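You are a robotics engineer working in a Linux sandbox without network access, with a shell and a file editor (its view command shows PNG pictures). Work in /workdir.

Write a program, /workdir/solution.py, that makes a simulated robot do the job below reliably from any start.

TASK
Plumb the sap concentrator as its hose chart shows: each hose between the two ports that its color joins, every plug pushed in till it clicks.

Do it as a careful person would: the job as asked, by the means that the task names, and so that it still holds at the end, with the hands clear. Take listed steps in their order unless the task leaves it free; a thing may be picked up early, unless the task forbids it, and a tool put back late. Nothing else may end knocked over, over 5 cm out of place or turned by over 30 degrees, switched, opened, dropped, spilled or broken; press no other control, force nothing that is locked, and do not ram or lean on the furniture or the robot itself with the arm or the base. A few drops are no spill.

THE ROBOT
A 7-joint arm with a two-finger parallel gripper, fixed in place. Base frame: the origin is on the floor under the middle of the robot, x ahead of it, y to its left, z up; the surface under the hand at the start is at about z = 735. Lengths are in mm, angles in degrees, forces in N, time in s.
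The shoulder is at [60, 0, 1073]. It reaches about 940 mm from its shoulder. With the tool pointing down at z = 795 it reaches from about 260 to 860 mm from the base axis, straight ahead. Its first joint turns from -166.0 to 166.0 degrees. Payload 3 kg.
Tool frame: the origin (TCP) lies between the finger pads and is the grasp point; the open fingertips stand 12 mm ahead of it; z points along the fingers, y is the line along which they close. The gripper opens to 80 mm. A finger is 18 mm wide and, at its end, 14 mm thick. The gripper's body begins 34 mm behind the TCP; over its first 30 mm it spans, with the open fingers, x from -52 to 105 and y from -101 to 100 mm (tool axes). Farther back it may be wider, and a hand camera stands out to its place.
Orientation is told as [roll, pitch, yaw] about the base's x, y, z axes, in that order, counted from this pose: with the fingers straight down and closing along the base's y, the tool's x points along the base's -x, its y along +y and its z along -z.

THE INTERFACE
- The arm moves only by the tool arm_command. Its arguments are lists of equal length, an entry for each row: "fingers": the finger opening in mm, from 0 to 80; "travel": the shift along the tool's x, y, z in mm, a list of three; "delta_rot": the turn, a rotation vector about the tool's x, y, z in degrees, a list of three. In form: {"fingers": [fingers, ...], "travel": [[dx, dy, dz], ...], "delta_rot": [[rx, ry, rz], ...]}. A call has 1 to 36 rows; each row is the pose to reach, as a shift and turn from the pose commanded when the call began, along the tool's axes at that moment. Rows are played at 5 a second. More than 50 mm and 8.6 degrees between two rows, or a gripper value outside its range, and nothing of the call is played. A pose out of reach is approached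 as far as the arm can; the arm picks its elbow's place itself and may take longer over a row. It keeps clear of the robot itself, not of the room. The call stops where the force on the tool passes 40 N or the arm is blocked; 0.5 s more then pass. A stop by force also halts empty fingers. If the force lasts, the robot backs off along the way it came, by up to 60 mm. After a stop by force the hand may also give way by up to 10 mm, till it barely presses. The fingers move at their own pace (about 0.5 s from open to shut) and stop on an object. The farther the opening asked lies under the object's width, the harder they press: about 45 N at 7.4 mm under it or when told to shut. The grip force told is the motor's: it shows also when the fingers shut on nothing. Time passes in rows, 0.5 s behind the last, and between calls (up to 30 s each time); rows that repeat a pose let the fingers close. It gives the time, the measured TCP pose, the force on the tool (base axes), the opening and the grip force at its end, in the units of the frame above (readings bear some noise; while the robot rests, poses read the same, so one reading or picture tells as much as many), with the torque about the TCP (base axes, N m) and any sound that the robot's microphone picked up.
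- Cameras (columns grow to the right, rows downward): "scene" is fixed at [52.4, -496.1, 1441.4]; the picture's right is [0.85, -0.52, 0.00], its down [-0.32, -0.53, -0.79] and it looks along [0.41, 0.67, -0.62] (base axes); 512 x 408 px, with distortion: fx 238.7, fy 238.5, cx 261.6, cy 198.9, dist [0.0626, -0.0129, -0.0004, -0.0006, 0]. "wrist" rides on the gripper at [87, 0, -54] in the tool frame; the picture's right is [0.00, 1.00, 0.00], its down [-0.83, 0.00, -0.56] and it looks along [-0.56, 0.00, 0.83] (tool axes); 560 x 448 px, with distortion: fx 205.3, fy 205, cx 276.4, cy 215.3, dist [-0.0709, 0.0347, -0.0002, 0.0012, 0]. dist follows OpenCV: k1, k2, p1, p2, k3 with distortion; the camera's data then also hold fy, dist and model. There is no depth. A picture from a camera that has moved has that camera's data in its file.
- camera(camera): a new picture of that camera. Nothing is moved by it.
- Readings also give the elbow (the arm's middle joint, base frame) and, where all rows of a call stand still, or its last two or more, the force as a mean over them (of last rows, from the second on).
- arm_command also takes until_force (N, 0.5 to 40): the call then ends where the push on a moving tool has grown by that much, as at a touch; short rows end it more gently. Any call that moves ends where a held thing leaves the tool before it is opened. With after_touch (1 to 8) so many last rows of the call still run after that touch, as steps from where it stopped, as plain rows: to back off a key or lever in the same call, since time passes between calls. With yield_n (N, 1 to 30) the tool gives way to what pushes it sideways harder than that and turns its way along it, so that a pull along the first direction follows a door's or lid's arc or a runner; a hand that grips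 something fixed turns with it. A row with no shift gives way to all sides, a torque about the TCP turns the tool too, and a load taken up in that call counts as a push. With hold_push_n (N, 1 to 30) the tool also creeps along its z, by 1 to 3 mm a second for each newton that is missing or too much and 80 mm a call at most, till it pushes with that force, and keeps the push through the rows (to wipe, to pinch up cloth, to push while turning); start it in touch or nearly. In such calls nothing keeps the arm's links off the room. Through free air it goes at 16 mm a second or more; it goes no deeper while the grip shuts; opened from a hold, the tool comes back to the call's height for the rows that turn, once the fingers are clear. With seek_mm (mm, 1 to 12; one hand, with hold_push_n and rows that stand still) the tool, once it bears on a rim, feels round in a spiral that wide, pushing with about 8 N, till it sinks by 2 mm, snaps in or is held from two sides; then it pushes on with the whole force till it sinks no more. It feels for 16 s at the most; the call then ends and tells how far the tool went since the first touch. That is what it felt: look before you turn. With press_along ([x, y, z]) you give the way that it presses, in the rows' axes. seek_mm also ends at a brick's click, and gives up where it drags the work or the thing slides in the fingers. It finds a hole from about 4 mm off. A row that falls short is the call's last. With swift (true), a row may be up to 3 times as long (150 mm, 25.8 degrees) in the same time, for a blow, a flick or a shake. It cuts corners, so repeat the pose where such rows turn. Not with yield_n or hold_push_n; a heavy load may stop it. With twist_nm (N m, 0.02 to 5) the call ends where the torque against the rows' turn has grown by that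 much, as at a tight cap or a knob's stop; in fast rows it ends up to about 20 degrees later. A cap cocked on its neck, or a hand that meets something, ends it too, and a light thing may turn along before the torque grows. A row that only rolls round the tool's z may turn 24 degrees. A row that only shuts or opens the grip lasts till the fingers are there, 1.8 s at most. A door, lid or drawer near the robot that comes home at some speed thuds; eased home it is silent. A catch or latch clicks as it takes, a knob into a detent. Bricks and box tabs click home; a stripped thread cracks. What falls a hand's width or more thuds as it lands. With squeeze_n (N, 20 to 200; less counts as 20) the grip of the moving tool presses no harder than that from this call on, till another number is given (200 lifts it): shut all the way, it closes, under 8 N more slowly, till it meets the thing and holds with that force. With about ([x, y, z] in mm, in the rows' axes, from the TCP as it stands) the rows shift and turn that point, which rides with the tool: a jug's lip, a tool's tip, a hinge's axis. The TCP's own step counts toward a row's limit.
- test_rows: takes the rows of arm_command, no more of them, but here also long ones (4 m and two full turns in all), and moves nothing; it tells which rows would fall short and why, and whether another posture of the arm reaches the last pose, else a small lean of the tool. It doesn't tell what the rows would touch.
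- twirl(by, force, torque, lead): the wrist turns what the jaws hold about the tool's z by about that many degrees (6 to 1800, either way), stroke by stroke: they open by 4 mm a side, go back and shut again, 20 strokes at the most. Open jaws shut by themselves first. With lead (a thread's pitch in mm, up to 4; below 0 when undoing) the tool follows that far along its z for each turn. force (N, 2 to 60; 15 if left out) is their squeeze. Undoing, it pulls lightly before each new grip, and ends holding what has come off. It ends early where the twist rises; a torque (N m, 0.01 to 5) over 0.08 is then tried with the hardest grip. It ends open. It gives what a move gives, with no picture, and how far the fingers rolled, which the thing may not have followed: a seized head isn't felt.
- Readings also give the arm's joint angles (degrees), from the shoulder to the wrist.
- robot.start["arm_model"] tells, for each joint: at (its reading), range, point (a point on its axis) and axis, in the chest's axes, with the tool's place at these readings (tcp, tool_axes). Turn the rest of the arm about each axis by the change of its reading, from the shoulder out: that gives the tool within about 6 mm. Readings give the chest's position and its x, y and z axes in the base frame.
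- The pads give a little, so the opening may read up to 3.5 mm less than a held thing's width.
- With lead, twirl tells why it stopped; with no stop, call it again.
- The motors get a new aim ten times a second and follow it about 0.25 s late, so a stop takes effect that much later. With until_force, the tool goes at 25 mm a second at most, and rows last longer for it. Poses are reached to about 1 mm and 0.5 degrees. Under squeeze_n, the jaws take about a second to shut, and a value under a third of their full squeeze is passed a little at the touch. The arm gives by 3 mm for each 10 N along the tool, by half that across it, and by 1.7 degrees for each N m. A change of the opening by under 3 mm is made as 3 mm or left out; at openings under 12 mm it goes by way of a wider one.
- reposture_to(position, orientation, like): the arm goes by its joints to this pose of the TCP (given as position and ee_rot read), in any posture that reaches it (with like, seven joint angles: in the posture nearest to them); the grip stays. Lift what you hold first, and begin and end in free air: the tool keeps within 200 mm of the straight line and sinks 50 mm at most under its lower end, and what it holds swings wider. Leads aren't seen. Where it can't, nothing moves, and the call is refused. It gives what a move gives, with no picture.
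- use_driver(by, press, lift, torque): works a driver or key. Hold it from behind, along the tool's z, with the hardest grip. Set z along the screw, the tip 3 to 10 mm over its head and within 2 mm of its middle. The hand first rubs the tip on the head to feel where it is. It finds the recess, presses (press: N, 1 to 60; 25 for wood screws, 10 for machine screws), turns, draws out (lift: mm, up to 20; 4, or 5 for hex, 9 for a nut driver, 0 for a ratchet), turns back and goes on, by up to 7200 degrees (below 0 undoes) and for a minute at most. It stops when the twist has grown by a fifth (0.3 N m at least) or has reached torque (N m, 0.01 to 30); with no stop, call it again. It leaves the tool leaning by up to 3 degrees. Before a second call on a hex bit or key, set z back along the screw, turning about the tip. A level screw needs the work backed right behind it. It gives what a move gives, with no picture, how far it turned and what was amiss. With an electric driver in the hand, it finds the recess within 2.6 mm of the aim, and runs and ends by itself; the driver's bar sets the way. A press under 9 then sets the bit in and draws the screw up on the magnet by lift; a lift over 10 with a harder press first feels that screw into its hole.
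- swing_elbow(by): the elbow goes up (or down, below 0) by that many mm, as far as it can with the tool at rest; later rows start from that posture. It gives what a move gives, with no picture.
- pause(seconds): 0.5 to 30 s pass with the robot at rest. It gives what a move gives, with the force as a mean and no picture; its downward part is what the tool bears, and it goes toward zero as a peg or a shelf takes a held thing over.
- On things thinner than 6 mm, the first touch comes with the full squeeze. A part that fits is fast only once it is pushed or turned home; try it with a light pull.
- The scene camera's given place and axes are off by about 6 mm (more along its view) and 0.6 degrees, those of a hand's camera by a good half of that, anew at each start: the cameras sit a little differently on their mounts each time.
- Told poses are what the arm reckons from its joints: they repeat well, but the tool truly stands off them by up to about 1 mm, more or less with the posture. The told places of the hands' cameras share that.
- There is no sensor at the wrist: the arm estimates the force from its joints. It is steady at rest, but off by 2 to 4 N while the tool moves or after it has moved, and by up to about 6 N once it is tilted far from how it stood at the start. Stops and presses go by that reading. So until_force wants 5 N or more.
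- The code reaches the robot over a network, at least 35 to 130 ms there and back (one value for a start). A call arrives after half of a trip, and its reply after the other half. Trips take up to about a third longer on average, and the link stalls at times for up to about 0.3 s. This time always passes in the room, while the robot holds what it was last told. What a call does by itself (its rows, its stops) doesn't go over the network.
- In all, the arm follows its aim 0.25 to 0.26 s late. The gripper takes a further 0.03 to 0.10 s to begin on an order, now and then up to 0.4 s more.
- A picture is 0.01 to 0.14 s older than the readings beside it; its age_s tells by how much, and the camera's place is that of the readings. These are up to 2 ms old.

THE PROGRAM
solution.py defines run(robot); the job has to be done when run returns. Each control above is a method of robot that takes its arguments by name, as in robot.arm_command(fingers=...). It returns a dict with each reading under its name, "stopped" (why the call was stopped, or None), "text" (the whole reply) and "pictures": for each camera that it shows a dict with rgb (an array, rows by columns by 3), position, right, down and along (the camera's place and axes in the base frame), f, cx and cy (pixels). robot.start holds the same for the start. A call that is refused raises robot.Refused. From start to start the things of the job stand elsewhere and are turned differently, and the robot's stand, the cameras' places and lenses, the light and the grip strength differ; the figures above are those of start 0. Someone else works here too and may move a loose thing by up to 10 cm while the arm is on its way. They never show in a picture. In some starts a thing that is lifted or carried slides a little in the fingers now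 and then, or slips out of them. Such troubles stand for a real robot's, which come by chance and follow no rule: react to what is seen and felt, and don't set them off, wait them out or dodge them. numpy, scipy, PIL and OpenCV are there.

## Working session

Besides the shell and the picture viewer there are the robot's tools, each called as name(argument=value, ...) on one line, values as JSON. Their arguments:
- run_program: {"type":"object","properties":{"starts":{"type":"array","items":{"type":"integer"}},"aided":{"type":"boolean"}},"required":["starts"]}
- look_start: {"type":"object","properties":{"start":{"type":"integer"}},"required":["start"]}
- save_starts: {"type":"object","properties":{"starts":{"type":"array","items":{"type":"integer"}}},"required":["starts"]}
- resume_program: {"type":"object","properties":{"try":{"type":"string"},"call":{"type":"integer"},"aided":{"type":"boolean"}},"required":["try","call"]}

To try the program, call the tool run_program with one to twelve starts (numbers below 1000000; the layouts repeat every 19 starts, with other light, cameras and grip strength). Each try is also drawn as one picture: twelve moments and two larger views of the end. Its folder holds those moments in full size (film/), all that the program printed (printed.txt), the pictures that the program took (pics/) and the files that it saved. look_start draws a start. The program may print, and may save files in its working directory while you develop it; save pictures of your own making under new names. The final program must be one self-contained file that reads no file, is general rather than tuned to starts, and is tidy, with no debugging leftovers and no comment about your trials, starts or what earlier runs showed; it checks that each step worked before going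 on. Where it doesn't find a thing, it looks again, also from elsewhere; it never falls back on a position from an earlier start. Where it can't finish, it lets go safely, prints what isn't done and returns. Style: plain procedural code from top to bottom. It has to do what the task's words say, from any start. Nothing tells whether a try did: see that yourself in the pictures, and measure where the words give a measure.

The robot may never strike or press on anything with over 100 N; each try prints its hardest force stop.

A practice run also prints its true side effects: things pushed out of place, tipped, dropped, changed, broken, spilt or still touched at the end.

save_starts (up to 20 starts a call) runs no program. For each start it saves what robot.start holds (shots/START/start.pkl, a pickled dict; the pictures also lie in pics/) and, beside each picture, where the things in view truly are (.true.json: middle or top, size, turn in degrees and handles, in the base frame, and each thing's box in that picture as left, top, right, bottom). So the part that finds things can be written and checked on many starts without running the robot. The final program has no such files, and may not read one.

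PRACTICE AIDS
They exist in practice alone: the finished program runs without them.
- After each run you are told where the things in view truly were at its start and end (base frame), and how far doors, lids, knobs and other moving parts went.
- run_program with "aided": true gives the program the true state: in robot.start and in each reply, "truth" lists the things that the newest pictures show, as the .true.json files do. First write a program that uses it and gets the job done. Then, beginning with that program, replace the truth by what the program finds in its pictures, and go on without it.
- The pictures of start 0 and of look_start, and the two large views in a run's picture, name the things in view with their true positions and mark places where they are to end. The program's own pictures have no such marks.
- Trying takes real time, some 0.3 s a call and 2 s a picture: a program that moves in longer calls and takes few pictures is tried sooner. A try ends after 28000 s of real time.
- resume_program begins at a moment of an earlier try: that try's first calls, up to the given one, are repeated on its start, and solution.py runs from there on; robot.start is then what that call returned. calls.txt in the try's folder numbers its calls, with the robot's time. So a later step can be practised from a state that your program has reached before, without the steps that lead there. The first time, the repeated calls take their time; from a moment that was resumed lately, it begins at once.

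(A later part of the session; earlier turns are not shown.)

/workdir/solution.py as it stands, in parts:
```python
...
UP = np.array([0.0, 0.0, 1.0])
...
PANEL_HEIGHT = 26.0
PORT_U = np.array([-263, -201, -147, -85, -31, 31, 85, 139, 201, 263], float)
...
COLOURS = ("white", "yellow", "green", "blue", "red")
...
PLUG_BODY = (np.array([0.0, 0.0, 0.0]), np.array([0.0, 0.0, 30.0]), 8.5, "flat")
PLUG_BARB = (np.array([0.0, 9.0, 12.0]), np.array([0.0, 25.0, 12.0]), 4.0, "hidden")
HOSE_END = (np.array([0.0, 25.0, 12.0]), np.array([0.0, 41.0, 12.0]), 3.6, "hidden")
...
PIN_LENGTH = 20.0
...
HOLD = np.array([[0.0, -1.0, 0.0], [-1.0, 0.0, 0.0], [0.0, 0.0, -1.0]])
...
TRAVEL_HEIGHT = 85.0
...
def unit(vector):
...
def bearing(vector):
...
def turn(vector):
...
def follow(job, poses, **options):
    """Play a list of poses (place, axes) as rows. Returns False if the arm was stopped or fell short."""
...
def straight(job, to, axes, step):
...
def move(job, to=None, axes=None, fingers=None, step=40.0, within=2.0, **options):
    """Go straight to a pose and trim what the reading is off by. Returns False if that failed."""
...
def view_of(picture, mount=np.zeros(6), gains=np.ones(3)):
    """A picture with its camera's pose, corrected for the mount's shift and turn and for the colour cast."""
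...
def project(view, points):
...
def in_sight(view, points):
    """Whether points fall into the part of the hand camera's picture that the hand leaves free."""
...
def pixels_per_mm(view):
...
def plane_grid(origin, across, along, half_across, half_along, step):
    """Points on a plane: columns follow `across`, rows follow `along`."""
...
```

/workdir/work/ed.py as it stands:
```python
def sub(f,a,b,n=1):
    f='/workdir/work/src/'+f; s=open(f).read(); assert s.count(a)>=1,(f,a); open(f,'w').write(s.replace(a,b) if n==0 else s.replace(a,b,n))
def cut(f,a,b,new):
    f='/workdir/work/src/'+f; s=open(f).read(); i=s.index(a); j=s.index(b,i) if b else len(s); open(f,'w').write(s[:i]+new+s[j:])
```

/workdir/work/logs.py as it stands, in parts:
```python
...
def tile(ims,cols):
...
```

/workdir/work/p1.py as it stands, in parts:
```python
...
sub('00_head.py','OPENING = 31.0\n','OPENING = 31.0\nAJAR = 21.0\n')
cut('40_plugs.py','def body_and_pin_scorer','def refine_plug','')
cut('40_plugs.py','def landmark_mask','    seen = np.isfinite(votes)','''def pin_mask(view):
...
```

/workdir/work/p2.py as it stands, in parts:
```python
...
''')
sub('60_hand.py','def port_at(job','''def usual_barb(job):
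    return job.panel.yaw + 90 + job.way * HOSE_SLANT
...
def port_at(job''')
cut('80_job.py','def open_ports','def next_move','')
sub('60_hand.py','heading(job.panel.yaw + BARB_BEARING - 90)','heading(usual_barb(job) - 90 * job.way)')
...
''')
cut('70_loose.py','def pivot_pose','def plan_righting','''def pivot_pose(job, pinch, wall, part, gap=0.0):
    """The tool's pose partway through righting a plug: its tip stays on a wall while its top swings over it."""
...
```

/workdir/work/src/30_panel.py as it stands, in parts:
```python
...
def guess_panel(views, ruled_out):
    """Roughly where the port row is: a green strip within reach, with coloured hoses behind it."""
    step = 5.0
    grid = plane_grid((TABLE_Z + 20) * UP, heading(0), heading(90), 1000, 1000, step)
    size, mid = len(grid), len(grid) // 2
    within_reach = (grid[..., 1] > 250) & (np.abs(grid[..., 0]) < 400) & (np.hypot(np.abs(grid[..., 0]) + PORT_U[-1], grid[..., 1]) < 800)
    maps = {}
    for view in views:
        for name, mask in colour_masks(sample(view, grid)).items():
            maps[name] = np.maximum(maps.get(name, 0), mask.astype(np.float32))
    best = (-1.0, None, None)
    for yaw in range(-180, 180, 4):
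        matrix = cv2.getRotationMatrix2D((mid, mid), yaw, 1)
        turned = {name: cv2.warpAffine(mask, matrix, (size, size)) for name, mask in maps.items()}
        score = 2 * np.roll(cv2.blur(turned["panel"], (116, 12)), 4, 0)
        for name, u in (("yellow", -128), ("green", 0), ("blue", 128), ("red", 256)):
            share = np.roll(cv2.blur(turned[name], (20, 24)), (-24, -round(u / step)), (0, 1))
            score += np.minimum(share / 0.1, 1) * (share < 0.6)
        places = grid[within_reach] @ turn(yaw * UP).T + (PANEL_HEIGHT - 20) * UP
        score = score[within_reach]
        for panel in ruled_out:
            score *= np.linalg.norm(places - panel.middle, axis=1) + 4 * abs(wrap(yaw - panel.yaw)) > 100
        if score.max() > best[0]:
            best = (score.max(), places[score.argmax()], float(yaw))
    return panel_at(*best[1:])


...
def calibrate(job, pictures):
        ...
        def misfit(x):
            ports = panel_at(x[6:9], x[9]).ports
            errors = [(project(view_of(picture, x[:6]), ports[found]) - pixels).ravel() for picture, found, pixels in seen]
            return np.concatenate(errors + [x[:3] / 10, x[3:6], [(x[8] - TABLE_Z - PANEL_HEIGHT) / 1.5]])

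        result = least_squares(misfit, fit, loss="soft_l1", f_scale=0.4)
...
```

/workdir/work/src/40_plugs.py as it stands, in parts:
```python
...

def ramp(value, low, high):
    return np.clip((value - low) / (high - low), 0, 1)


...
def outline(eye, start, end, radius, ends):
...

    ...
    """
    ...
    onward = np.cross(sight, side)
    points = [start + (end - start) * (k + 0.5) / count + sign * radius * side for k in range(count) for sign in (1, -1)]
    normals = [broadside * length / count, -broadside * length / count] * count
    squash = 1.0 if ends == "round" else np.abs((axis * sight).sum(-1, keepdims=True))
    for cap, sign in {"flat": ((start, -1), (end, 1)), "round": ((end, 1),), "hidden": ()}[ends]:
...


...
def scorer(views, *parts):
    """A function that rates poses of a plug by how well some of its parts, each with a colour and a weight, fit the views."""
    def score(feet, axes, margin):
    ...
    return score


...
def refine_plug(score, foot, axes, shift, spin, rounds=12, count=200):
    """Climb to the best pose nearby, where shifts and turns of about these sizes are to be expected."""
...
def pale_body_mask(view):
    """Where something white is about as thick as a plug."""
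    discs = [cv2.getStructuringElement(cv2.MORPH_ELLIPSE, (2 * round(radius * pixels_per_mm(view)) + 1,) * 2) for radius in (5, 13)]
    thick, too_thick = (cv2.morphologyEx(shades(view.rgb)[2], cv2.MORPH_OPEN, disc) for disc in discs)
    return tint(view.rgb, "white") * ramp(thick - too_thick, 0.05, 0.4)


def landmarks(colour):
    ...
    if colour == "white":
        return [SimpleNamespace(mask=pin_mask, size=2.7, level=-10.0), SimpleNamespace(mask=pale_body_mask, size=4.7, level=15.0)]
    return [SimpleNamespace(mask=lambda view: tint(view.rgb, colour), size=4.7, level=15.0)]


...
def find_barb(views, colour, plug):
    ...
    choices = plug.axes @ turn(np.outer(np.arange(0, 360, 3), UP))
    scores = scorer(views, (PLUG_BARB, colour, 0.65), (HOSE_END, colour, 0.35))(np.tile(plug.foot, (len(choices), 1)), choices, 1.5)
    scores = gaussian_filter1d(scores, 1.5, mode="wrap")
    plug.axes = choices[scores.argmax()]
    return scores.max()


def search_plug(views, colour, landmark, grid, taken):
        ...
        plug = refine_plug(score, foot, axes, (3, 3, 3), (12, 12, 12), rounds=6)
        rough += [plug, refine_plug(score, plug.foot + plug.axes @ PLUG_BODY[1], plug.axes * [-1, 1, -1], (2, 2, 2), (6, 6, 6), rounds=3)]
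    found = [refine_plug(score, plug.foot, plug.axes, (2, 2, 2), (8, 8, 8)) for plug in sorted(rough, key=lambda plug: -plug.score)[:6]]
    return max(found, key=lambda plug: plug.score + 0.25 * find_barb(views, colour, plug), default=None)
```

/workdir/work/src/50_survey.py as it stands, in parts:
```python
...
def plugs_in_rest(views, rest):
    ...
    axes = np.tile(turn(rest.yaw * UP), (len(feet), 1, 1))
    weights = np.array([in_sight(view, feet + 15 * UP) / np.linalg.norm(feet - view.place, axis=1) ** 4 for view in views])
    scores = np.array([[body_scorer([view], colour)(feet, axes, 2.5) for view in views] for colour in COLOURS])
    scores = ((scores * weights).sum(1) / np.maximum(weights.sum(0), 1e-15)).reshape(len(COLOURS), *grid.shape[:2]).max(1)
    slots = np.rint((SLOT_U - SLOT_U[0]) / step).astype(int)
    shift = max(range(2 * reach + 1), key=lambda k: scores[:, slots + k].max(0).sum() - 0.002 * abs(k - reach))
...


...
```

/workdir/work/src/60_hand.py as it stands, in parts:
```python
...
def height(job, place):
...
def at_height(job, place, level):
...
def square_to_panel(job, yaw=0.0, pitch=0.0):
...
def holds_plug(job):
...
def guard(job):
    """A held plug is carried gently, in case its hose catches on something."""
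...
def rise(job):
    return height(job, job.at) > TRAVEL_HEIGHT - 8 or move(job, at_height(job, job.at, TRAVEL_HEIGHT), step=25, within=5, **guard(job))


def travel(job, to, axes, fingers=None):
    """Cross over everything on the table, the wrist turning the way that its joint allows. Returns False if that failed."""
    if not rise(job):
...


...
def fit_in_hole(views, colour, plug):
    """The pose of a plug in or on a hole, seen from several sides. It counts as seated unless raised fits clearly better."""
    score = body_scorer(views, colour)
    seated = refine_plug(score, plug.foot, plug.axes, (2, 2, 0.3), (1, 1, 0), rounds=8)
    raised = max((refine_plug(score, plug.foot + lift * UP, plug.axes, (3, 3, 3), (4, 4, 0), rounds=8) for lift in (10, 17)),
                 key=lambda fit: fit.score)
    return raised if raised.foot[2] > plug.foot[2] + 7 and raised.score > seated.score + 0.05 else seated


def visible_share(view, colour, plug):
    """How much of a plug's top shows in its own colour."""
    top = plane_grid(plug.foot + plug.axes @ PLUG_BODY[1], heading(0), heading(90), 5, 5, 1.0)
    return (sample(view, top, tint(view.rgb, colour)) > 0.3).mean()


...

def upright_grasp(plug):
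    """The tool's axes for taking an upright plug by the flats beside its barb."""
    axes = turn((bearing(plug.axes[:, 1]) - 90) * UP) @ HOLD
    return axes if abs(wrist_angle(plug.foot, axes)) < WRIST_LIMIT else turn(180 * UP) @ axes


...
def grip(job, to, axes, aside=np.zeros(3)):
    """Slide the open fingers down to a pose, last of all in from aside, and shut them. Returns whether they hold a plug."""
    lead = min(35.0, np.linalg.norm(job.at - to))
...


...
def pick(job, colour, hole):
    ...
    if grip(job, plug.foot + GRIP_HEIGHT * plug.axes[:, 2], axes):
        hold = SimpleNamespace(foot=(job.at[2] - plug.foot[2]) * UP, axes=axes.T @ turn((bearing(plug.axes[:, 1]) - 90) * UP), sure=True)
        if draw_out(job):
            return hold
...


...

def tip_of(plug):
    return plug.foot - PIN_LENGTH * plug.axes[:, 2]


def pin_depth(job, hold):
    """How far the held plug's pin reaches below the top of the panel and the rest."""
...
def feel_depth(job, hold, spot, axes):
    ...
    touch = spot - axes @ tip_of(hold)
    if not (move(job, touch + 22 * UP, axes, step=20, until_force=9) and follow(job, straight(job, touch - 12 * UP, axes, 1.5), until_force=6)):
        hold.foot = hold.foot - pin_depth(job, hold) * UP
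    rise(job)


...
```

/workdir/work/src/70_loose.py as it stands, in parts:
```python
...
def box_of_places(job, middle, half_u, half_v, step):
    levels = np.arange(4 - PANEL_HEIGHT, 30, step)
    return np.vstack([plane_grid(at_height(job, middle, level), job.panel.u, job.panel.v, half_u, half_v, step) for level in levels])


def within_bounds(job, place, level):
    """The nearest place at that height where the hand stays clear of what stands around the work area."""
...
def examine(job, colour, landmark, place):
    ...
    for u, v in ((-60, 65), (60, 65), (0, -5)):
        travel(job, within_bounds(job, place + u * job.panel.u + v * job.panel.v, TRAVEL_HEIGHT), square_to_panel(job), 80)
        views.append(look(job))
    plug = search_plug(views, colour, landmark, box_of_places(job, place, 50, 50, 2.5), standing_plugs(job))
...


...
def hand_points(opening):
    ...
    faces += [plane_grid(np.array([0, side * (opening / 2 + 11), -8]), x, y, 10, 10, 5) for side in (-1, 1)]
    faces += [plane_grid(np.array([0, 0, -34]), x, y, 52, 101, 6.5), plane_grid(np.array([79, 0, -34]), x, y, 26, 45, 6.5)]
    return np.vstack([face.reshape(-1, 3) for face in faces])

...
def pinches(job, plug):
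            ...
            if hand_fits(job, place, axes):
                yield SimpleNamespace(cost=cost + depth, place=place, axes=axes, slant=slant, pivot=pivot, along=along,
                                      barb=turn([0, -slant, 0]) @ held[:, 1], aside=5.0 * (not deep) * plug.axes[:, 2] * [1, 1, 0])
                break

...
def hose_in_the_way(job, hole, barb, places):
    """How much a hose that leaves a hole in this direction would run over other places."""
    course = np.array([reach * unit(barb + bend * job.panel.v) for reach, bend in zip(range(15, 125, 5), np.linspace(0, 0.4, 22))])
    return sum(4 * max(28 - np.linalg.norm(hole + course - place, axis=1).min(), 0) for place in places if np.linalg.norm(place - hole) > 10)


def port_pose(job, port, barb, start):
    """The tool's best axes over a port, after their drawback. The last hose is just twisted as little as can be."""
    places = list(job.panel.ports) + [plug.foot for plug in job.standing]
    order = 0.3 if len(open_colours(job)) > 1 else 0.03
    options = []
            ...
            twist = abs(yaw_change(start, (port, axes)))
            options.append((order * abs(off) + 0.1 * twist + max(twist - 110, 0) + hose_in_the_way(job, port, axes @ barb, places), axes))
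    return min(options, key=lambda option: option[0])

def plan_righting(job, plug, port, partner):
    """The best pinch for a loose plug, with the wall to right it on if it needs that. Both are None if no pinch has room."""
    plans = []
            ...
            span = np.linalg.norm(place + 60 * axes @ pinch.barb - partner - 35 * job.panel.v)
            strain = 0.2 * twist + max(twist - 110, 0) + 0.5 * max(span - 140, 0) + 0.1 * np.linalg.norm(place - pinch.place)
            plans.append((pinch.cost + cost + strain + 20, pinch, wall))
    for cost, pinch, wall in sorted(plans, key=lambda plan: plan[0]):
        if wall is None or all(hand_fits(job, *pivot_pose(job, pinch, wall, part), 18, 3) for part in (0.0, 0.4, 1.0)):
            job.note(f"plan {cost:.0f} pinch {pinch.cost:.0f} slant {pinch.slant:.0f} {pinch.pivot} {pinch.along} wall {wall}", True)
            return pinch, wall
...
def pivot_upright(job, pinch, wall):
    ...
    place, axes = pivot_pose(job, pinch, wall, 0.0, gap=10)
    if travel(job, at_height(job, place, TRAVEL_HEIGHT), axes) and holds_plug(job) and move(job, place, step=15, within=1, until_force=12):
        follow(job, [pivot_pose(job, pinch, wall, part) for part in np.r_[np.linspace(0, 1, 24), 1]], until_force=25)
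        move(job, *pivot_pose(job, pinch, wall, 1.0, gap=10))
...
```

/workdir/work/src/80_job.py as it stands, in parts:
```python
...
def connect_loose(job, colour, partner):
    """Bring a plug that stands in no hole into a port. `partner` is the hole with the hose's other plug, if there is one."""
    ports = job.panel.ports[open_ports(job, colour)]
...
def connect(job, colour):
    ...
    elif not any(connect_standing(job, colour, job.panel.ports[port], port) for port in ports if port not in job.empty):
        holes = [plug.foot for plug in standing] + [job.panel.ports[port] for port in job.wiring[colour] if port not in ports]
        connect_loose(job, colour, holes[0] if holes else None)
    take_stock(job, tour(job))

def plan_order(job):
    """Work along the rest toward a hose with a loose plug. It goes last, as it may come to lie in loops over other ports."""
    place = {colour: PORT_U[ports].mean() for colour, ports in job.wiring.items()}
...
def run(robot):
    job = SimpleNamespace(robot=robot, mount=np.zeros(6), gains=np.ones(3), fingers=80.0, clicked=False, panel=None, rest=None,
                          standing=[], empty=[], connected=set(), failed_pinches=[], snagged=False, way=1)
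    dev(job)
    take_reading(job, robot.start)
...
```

```bash
cd /workdir/work; python3 - <<'E'
from ed import *
sub('30_panel.py','''    within_reach = (grid[..., 1] > 250) & (np.abs(grid[..., 0]) < 400) & (np.hypot(np.abs(grid[..., 0]) + PORT_U[-1], grid[..., 1]) < 800)
''','''    aside, ahead = np.abs(grid[..., 0]), grid[..., 1]
    within_reach = (ahead > 250) & (aside < 400) & (np.hypot(aside + PORT_U[-1], ahead) < 800)
''')
sub('30_panel.py','''            errors = [(project(view_of(picture, x[:6]), ports[found]) - pixels).ravel() for picture, found, pixels in seen]
''','''            errors = [(project(view_of(picture, x[:6]), ports[found]) - pixels).ravel()
                      for picture, found, pixels in seen]
''')
sub('40_plugs.py','''    points = [start + (end - start) * (k + 0.5) / count + sign * radius * side for k in range(count) for sign in (1, -1)]
''','''    points = [start + (end - start) * (k + 0.5) / count + sign * radius * side
              for k in range(count) for sign in (1, -1)]
''')
sub('40_plugs.py','''"""A function that rates poses of a plug by how well some of its parts, each with a colour and a weight, fit the views."""''',
 '''"""A function that rates poses of a plug by how well parts of it, each with a colour and a weight, fit the views."""''')
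sub('40_plugs.py','''    discs = [cv2.getStructuringElement(cv2.MORPH_ELLIPSE, (2 * round(radius * pixels_per_mm(view)) + 1,) * 2) for radius in (5, 13)]
''','''    sizes = [2 * round(radius * pixels_per_mm(view)) + 1 for radius in (5, 13)]
    discs = [cv2.getStructuringElement(cv2.MORPH_ELLIPSE, (size, size)) for size in sizes]
''')
sub('40_plugs.py','''level=-10.0), SimpleNamespace(mask=pale''','''level=-10.0),
                SimpleNamespace(mask=pale''')
sub('40_plugs.py','''    scores = scorer(views, (PLUG_BARB, colour, 0.65), (HOSE_END, colour, 0.35))(np.tile(plug.foot, (len(choices), 1)), choices, 1.5)
    scores = gaussian_filter1d(scores, 1.5, mode="wrap")
''','''    score = scorer(views, (PLUG_BARB, colour, 0.65), (HOSE_END, colour, 0.35))
    scores = gaussian_filter1d(score(np.tile(plug.foot, (len(choices), 1)), choices, 1.5), 1.5, mode="wrap")
''')
sub('40_plugs.py','''        rough += [plug, refine_plug(score, plug.foot + plug.axes @ PLUG_BODY[1], plug.axes * [-1, 1, -1], (2, 2, 2), (6, 6, 6), rounds=3)]
    found = [refine_plug(score, plug.foot, plug.axes, (2, 2, 2), (8, 8, 8)) for plug in sorted(rough, key=lambda plug: -plug.score)[:6]]
''','''        end_for_end = refine_plug(score, top_of(plug), plug.axes * [-1, 1, -1], (2, 2, 2), (6, 6, 6), rounds=3)
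        rough += [plug, end_for_end]
    rough.sort(key=lambda plug: -plug.score)
    found = [refine_plug(score, plug.foot, plug.axes, (2, 2, 2), (8, 8, 8)) for plug in rough[:6]]
''')
sub('40_plugs.py','''def ramp(value''','''def top_of(plug):
    return plug.foot + plug.axes @ PLUG_BODY[1]


def tip_of(plug):
    return plug.foot - PIN_LENGTH * plug.axes[:, 2]


def ramp(value''')
sub('60_hand.py','''def tip_of(plug):
    return plug.foot - PIN_LENGTH * plug.axes[:, 2]


''','')
sub('60_hand.py','plug.foot + plug.axes @ PLUG_BODY[1]','top_of(plug)',0)
sub('50_survey.py','''    weights = np.array([in_sight(view, feet + 15 * UP) / np.linalg.norm(feet - view.place, axis=1) ** 4 for view in views])
''','''    weights = np.array([in_sight(view, feet + 15 * UP) / np.linalg.norm(feet - view.place, axis=1) ** 4
                        for view in views])
''')
sub('50_survey.py','''    scores = ((scores * weights).sum(1) / np.maximum(weights.sum(0), 1e-15)).reshape(len(COLOURS), *grid.shape[:2]).max(1)
''','''    scores = (scores * weights).sum(1) / np.maximum(weights.sum(0), 1e-15)
    scores = scores.reshape(len(COLOURS), *grid.shape[:2]).max(1)
''')
sub('60_hand.py','''    return height(job, job.at) > TRAVEL_HEIGHT - 8 or move(job, at_height(job, job.at, TRAVEL_HEIGHT), step=25, within=5, **guard(job))
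''','''    if height(job, job.at) > TRAVEL_HEIGHT - 8:
        return True
    return move(job, at_height(job, job.at, TRAVEL_HEIGHT), step=25, within=5, **guard(job))
''')
sub('60_hand.py','''"""Cross over everything on the table, the wrist turning the way that its joint allows. Returns False if that failed."""''',
 '''"""Cross over everything on the table, the wrist turning the way that it can. Returns False if that failed."""''')
sub('60_hand.py','''"""The pose of a plug in or on a hole, seen from several sides. It counts as seated unless raised fits clearly better."""''',
 '''"""The pose of a plug in or on a hole. It counts as seated unless a raised pose fits clearly better."""''')
sub('60_hand.py','''    raised = max((refine_plug(score, plug.foot + lift * UP, plug.axes, (3, 3, 3), (4, 4, 0), rounds=8) for lift in (10, 17)),
                 key=lambda fit: fit.score)
''','''    fits = [refine_plug(score, plug.foot + lift * UP, plug.axes, (3, 3, 3), (4, 4, 0), rounds=8) for lift in (10, 17)]
    raised = max(fits, key=lambda fit: fit.score)
''')
sub('60_hand.py','''"""Slide the open fingers down to a pose, last of all in from aside, and shut them. Returns whether they hold a plug."""''',
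 '''"""Slide the open fingers down to a pose, at last in from aside, and shut them. Returns whether they hold a plug."""''')
sub('60_hand.py','''        hold = SimpleNamespace(foot=(job.at[2] - plug.foot[2]) * UP, axes=axes.T @ turn((bearing(plug.axes[:, 1]) - 90) * UP), sure=True)
''','''        hold = SimpleNamespace(foot=(job.at[2] - plug.foot[2]) * UP, axes=axes.T @ upright_axes(plug), sure=True)
''')
sub('60_hand.py','''def upright_grasp(plug):
    """The tool's axes for taking an upright plug by the flats beside its barb."""
    axes = turn((bearing(plug.axes[:, 1]) - 90) * UP) @ HOLD
''','''def upright_axes(plug):
    return turn((bearing(plug.axes[:, 1]) - 90) * UP)


def upright_grasp(plug):
    """The tool's axes for taking an upright plug by the flats beside its barb."""
    axes = upright_axes(plug) @ HOLD
''')
sub('60_hand.py','''    if not (move(job, touch + 22 * UP, axes, step=20, until_force=9) and follow(job, straight(job, touch - 12 * UP, axes, 1.5), until_force=6)):
        hold.foot''','''    free = move(job, touch + 22 * UP, axes, step=20, until_force=9)
    if not (free and follow(job, straight(job, touch - 12 * UP, axes, 1.5), until_force=6)):
        hold.foot''')
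sub('70_loose.py','''    levels = np.arange(4 - PANEL_HEIGHT, 30, step)
    return np.vstack([plane_grid(at_height(job, middle, level), job.panel.u, job.panel.v, half_u, half_v, step) for level in levels])
''','''    return np.vstack([plane_grid(at_height(job, middle, level), job.panel.u, job.panel.v, half_u, half_v, step)
                      for level in np.arange(4 - PANEL_HEIGHT, 30, step)])
''')
sub('70_loose.py','''        travel(job, within_bounds(job, place + u * job.panel.u + v * job.panel.v, TRAVEL_HEIGHT), square_to_panel(job), 80)
''','''        lookout = within_bounds(job, place + u * job.panel.u + v * job.panel.v, TRAVEL_HEIGHT)
        travel(job, lookout, square_to_panel(job), 80)
''')
sub('70_loose.py','''x, y, 52, 101, 6.5), plane_grid(np.array([79''','''x, y, 52, 101, 6.5),
              plane_grid(np.array([79''')
sub('70_loose.py','''                yield SimpleNamespace(cost=cost + depth, place=place, axes=axes, slant=slant, pivot=pivot, along=along,
                                      barb=turn([0, -slant, 0]) @ held[:, 1], aside=5.0 * (not deep) * plug.axes[:, 2] * [1, 1, 0])
''','''                aside = np.zeros(3) if deep else 5.0 * plug.axes[:, 2] * [1, 1, 0]
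                yield SimpleNamespace(cost=cost + depth, place=place, axes=axes, slant=slant, pivot=pivot, along=along,
                                      barb=turn([0, -slant, 0]) @ held[:, 1], aside=aside)
''')
sub('70_loose.py','''    course = np.array([reach * unit(barb + bend * job.panel.v) for reach, bend in zip(range(15, 125, 5), np.linspace(0, 0.4, 22))])
    return sum(4 * max(28 - np.linalg.norm(hole + course - place, axis=1).min(), 0) for place in places if np.linalg.norm(place - hole) > 10)
''','''    course = hole + np.array([reach * unit(barb + bend * job.panel.v)
                              for reach, bend in zip(range(15, 125, 5), np.linspace(0, 0.4, 22))])
    gaps = [np.linalg.norm(course - place, axis=1).min() for place in places if np.linalg.norm(place - hole) > 10]
    return sum(4 * max(28 - gap, 0) for gap in gaps)
''')
sub('70_loose.py','''    """The tool's best axes over a port, after their drawback. The last hose is just twisted as little as can be."""''',
'''    """The cost and the tool's axes of the best way to turn a hose at a port. The last hose need only twist little."""''')
sub('70_loose.py','''    order = 0.3 if''','''    neatness = 0.3 if''')
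sub('70_loose.py','''            options.append((order * abs(off) + 0.1 * twist + max(twist - 110, 0) + hose_in_the_way(job, port, axes @ barb, places), axes))
''','''            cost = neatness * abs(off) + 0.1 * twist + max(twist - 110, 0)
            options.append((cost + hose_in_the_way(job, port, axes @ barb, places), axes))
''')
sub('70_loose.py','''"""The best pinch for a loose plug, with the wall to right it on if it needs that. Both are None if no pinch has room."""''',
'''"""The best pinch for a loose plug, and the wall to right it on if need be. Both are None if no pinch has room."""''')
sub('70_loose.py','''            strain = 0.2 * twist + max(twist - 110, 0) + 0.5 * max(span - 140, 0) + 0.1 * np.linalg.norm(place - pinch.place)
            plans.append((pinch.cost + cost + strain + 20, pinch, wall))
''','''            strain = 0.2 * twist + max(twist - 110, 0) + 0.5 * max(span - 140, 0)
            detour = 20 + 0.1 * np.linalg.norm(place - pinch.place)
            plans.append((pinch.cost + cost + strain + detour, pinch, wall))
''')
sub('70_loose.py','''    for cost, pinch, wall in sorted(plans''','''    for _, pinch, wall in sorted(plans''')
sub('70_loose.py','''f"plan {cost:.0f} pinch''','''f"plan {_:.0f} pinch''')
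sub('70_loose.py','''    if travel(job, at_height(job, place, TRAVEL_HEIGHT), axes) and holds_plug(job) and move(job, place, step=15, within=1, until_force=12):
''','''    arrived = travel(job, at_height(job, place, TRAVEL_HEIGHT), axes)
    if arrived and holds_plug(job) and move(job, place, step=15, within=1, until_force=12):
''')
sub('80_job.py','''"""Bring a plug that stands in no hole into a port. `partner` is the hole with the hose's other plug, if there is one."""''',
'''"""Bring a plug that stands in no hole into a port. `partner` is the hole of the hose's other plug, or None."""''')
sub('80_job.py','''        holes = [plug.foot for plug in standing] + [job.panel.ports[port] for port in job.wiring[colour] if port not in ports]
''','''        holes = [plug.foot for plug in standing]
        holes += [job.panel.ports[port] for port in job.wiring[colour] if port in job.connected]
''')
sub('80_job.py','''"""Work along the rest toward a hose with a loose plug. It goes last, as it may come to lie in loops over other ports."""''',
'''"""Work along the row toward a hose with a loose plug. It goes last, as its loops may cover other ports."""''')
sub('80_job.py','''fingers=80.0, clicked=False, panel=None, rest=None,
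                          standing=[], empty=[], connected=set(), failed_pinches=[], snagged=False, way=1)''','''fingers=80.0, clicked=False,
                          panel=None, rest=None, wiring=None, way=1, standing=[], empty=[], connected=set(),
                          failed_pinches=[], snagged=False)''')
E
python3 final.py; grep -n '.\{121,\}' ../solution.py; cp -r src bak/src_035; cp ../solution.py bak/final_035.py
```

```text
undefined set() lines 1229 longest 120
```

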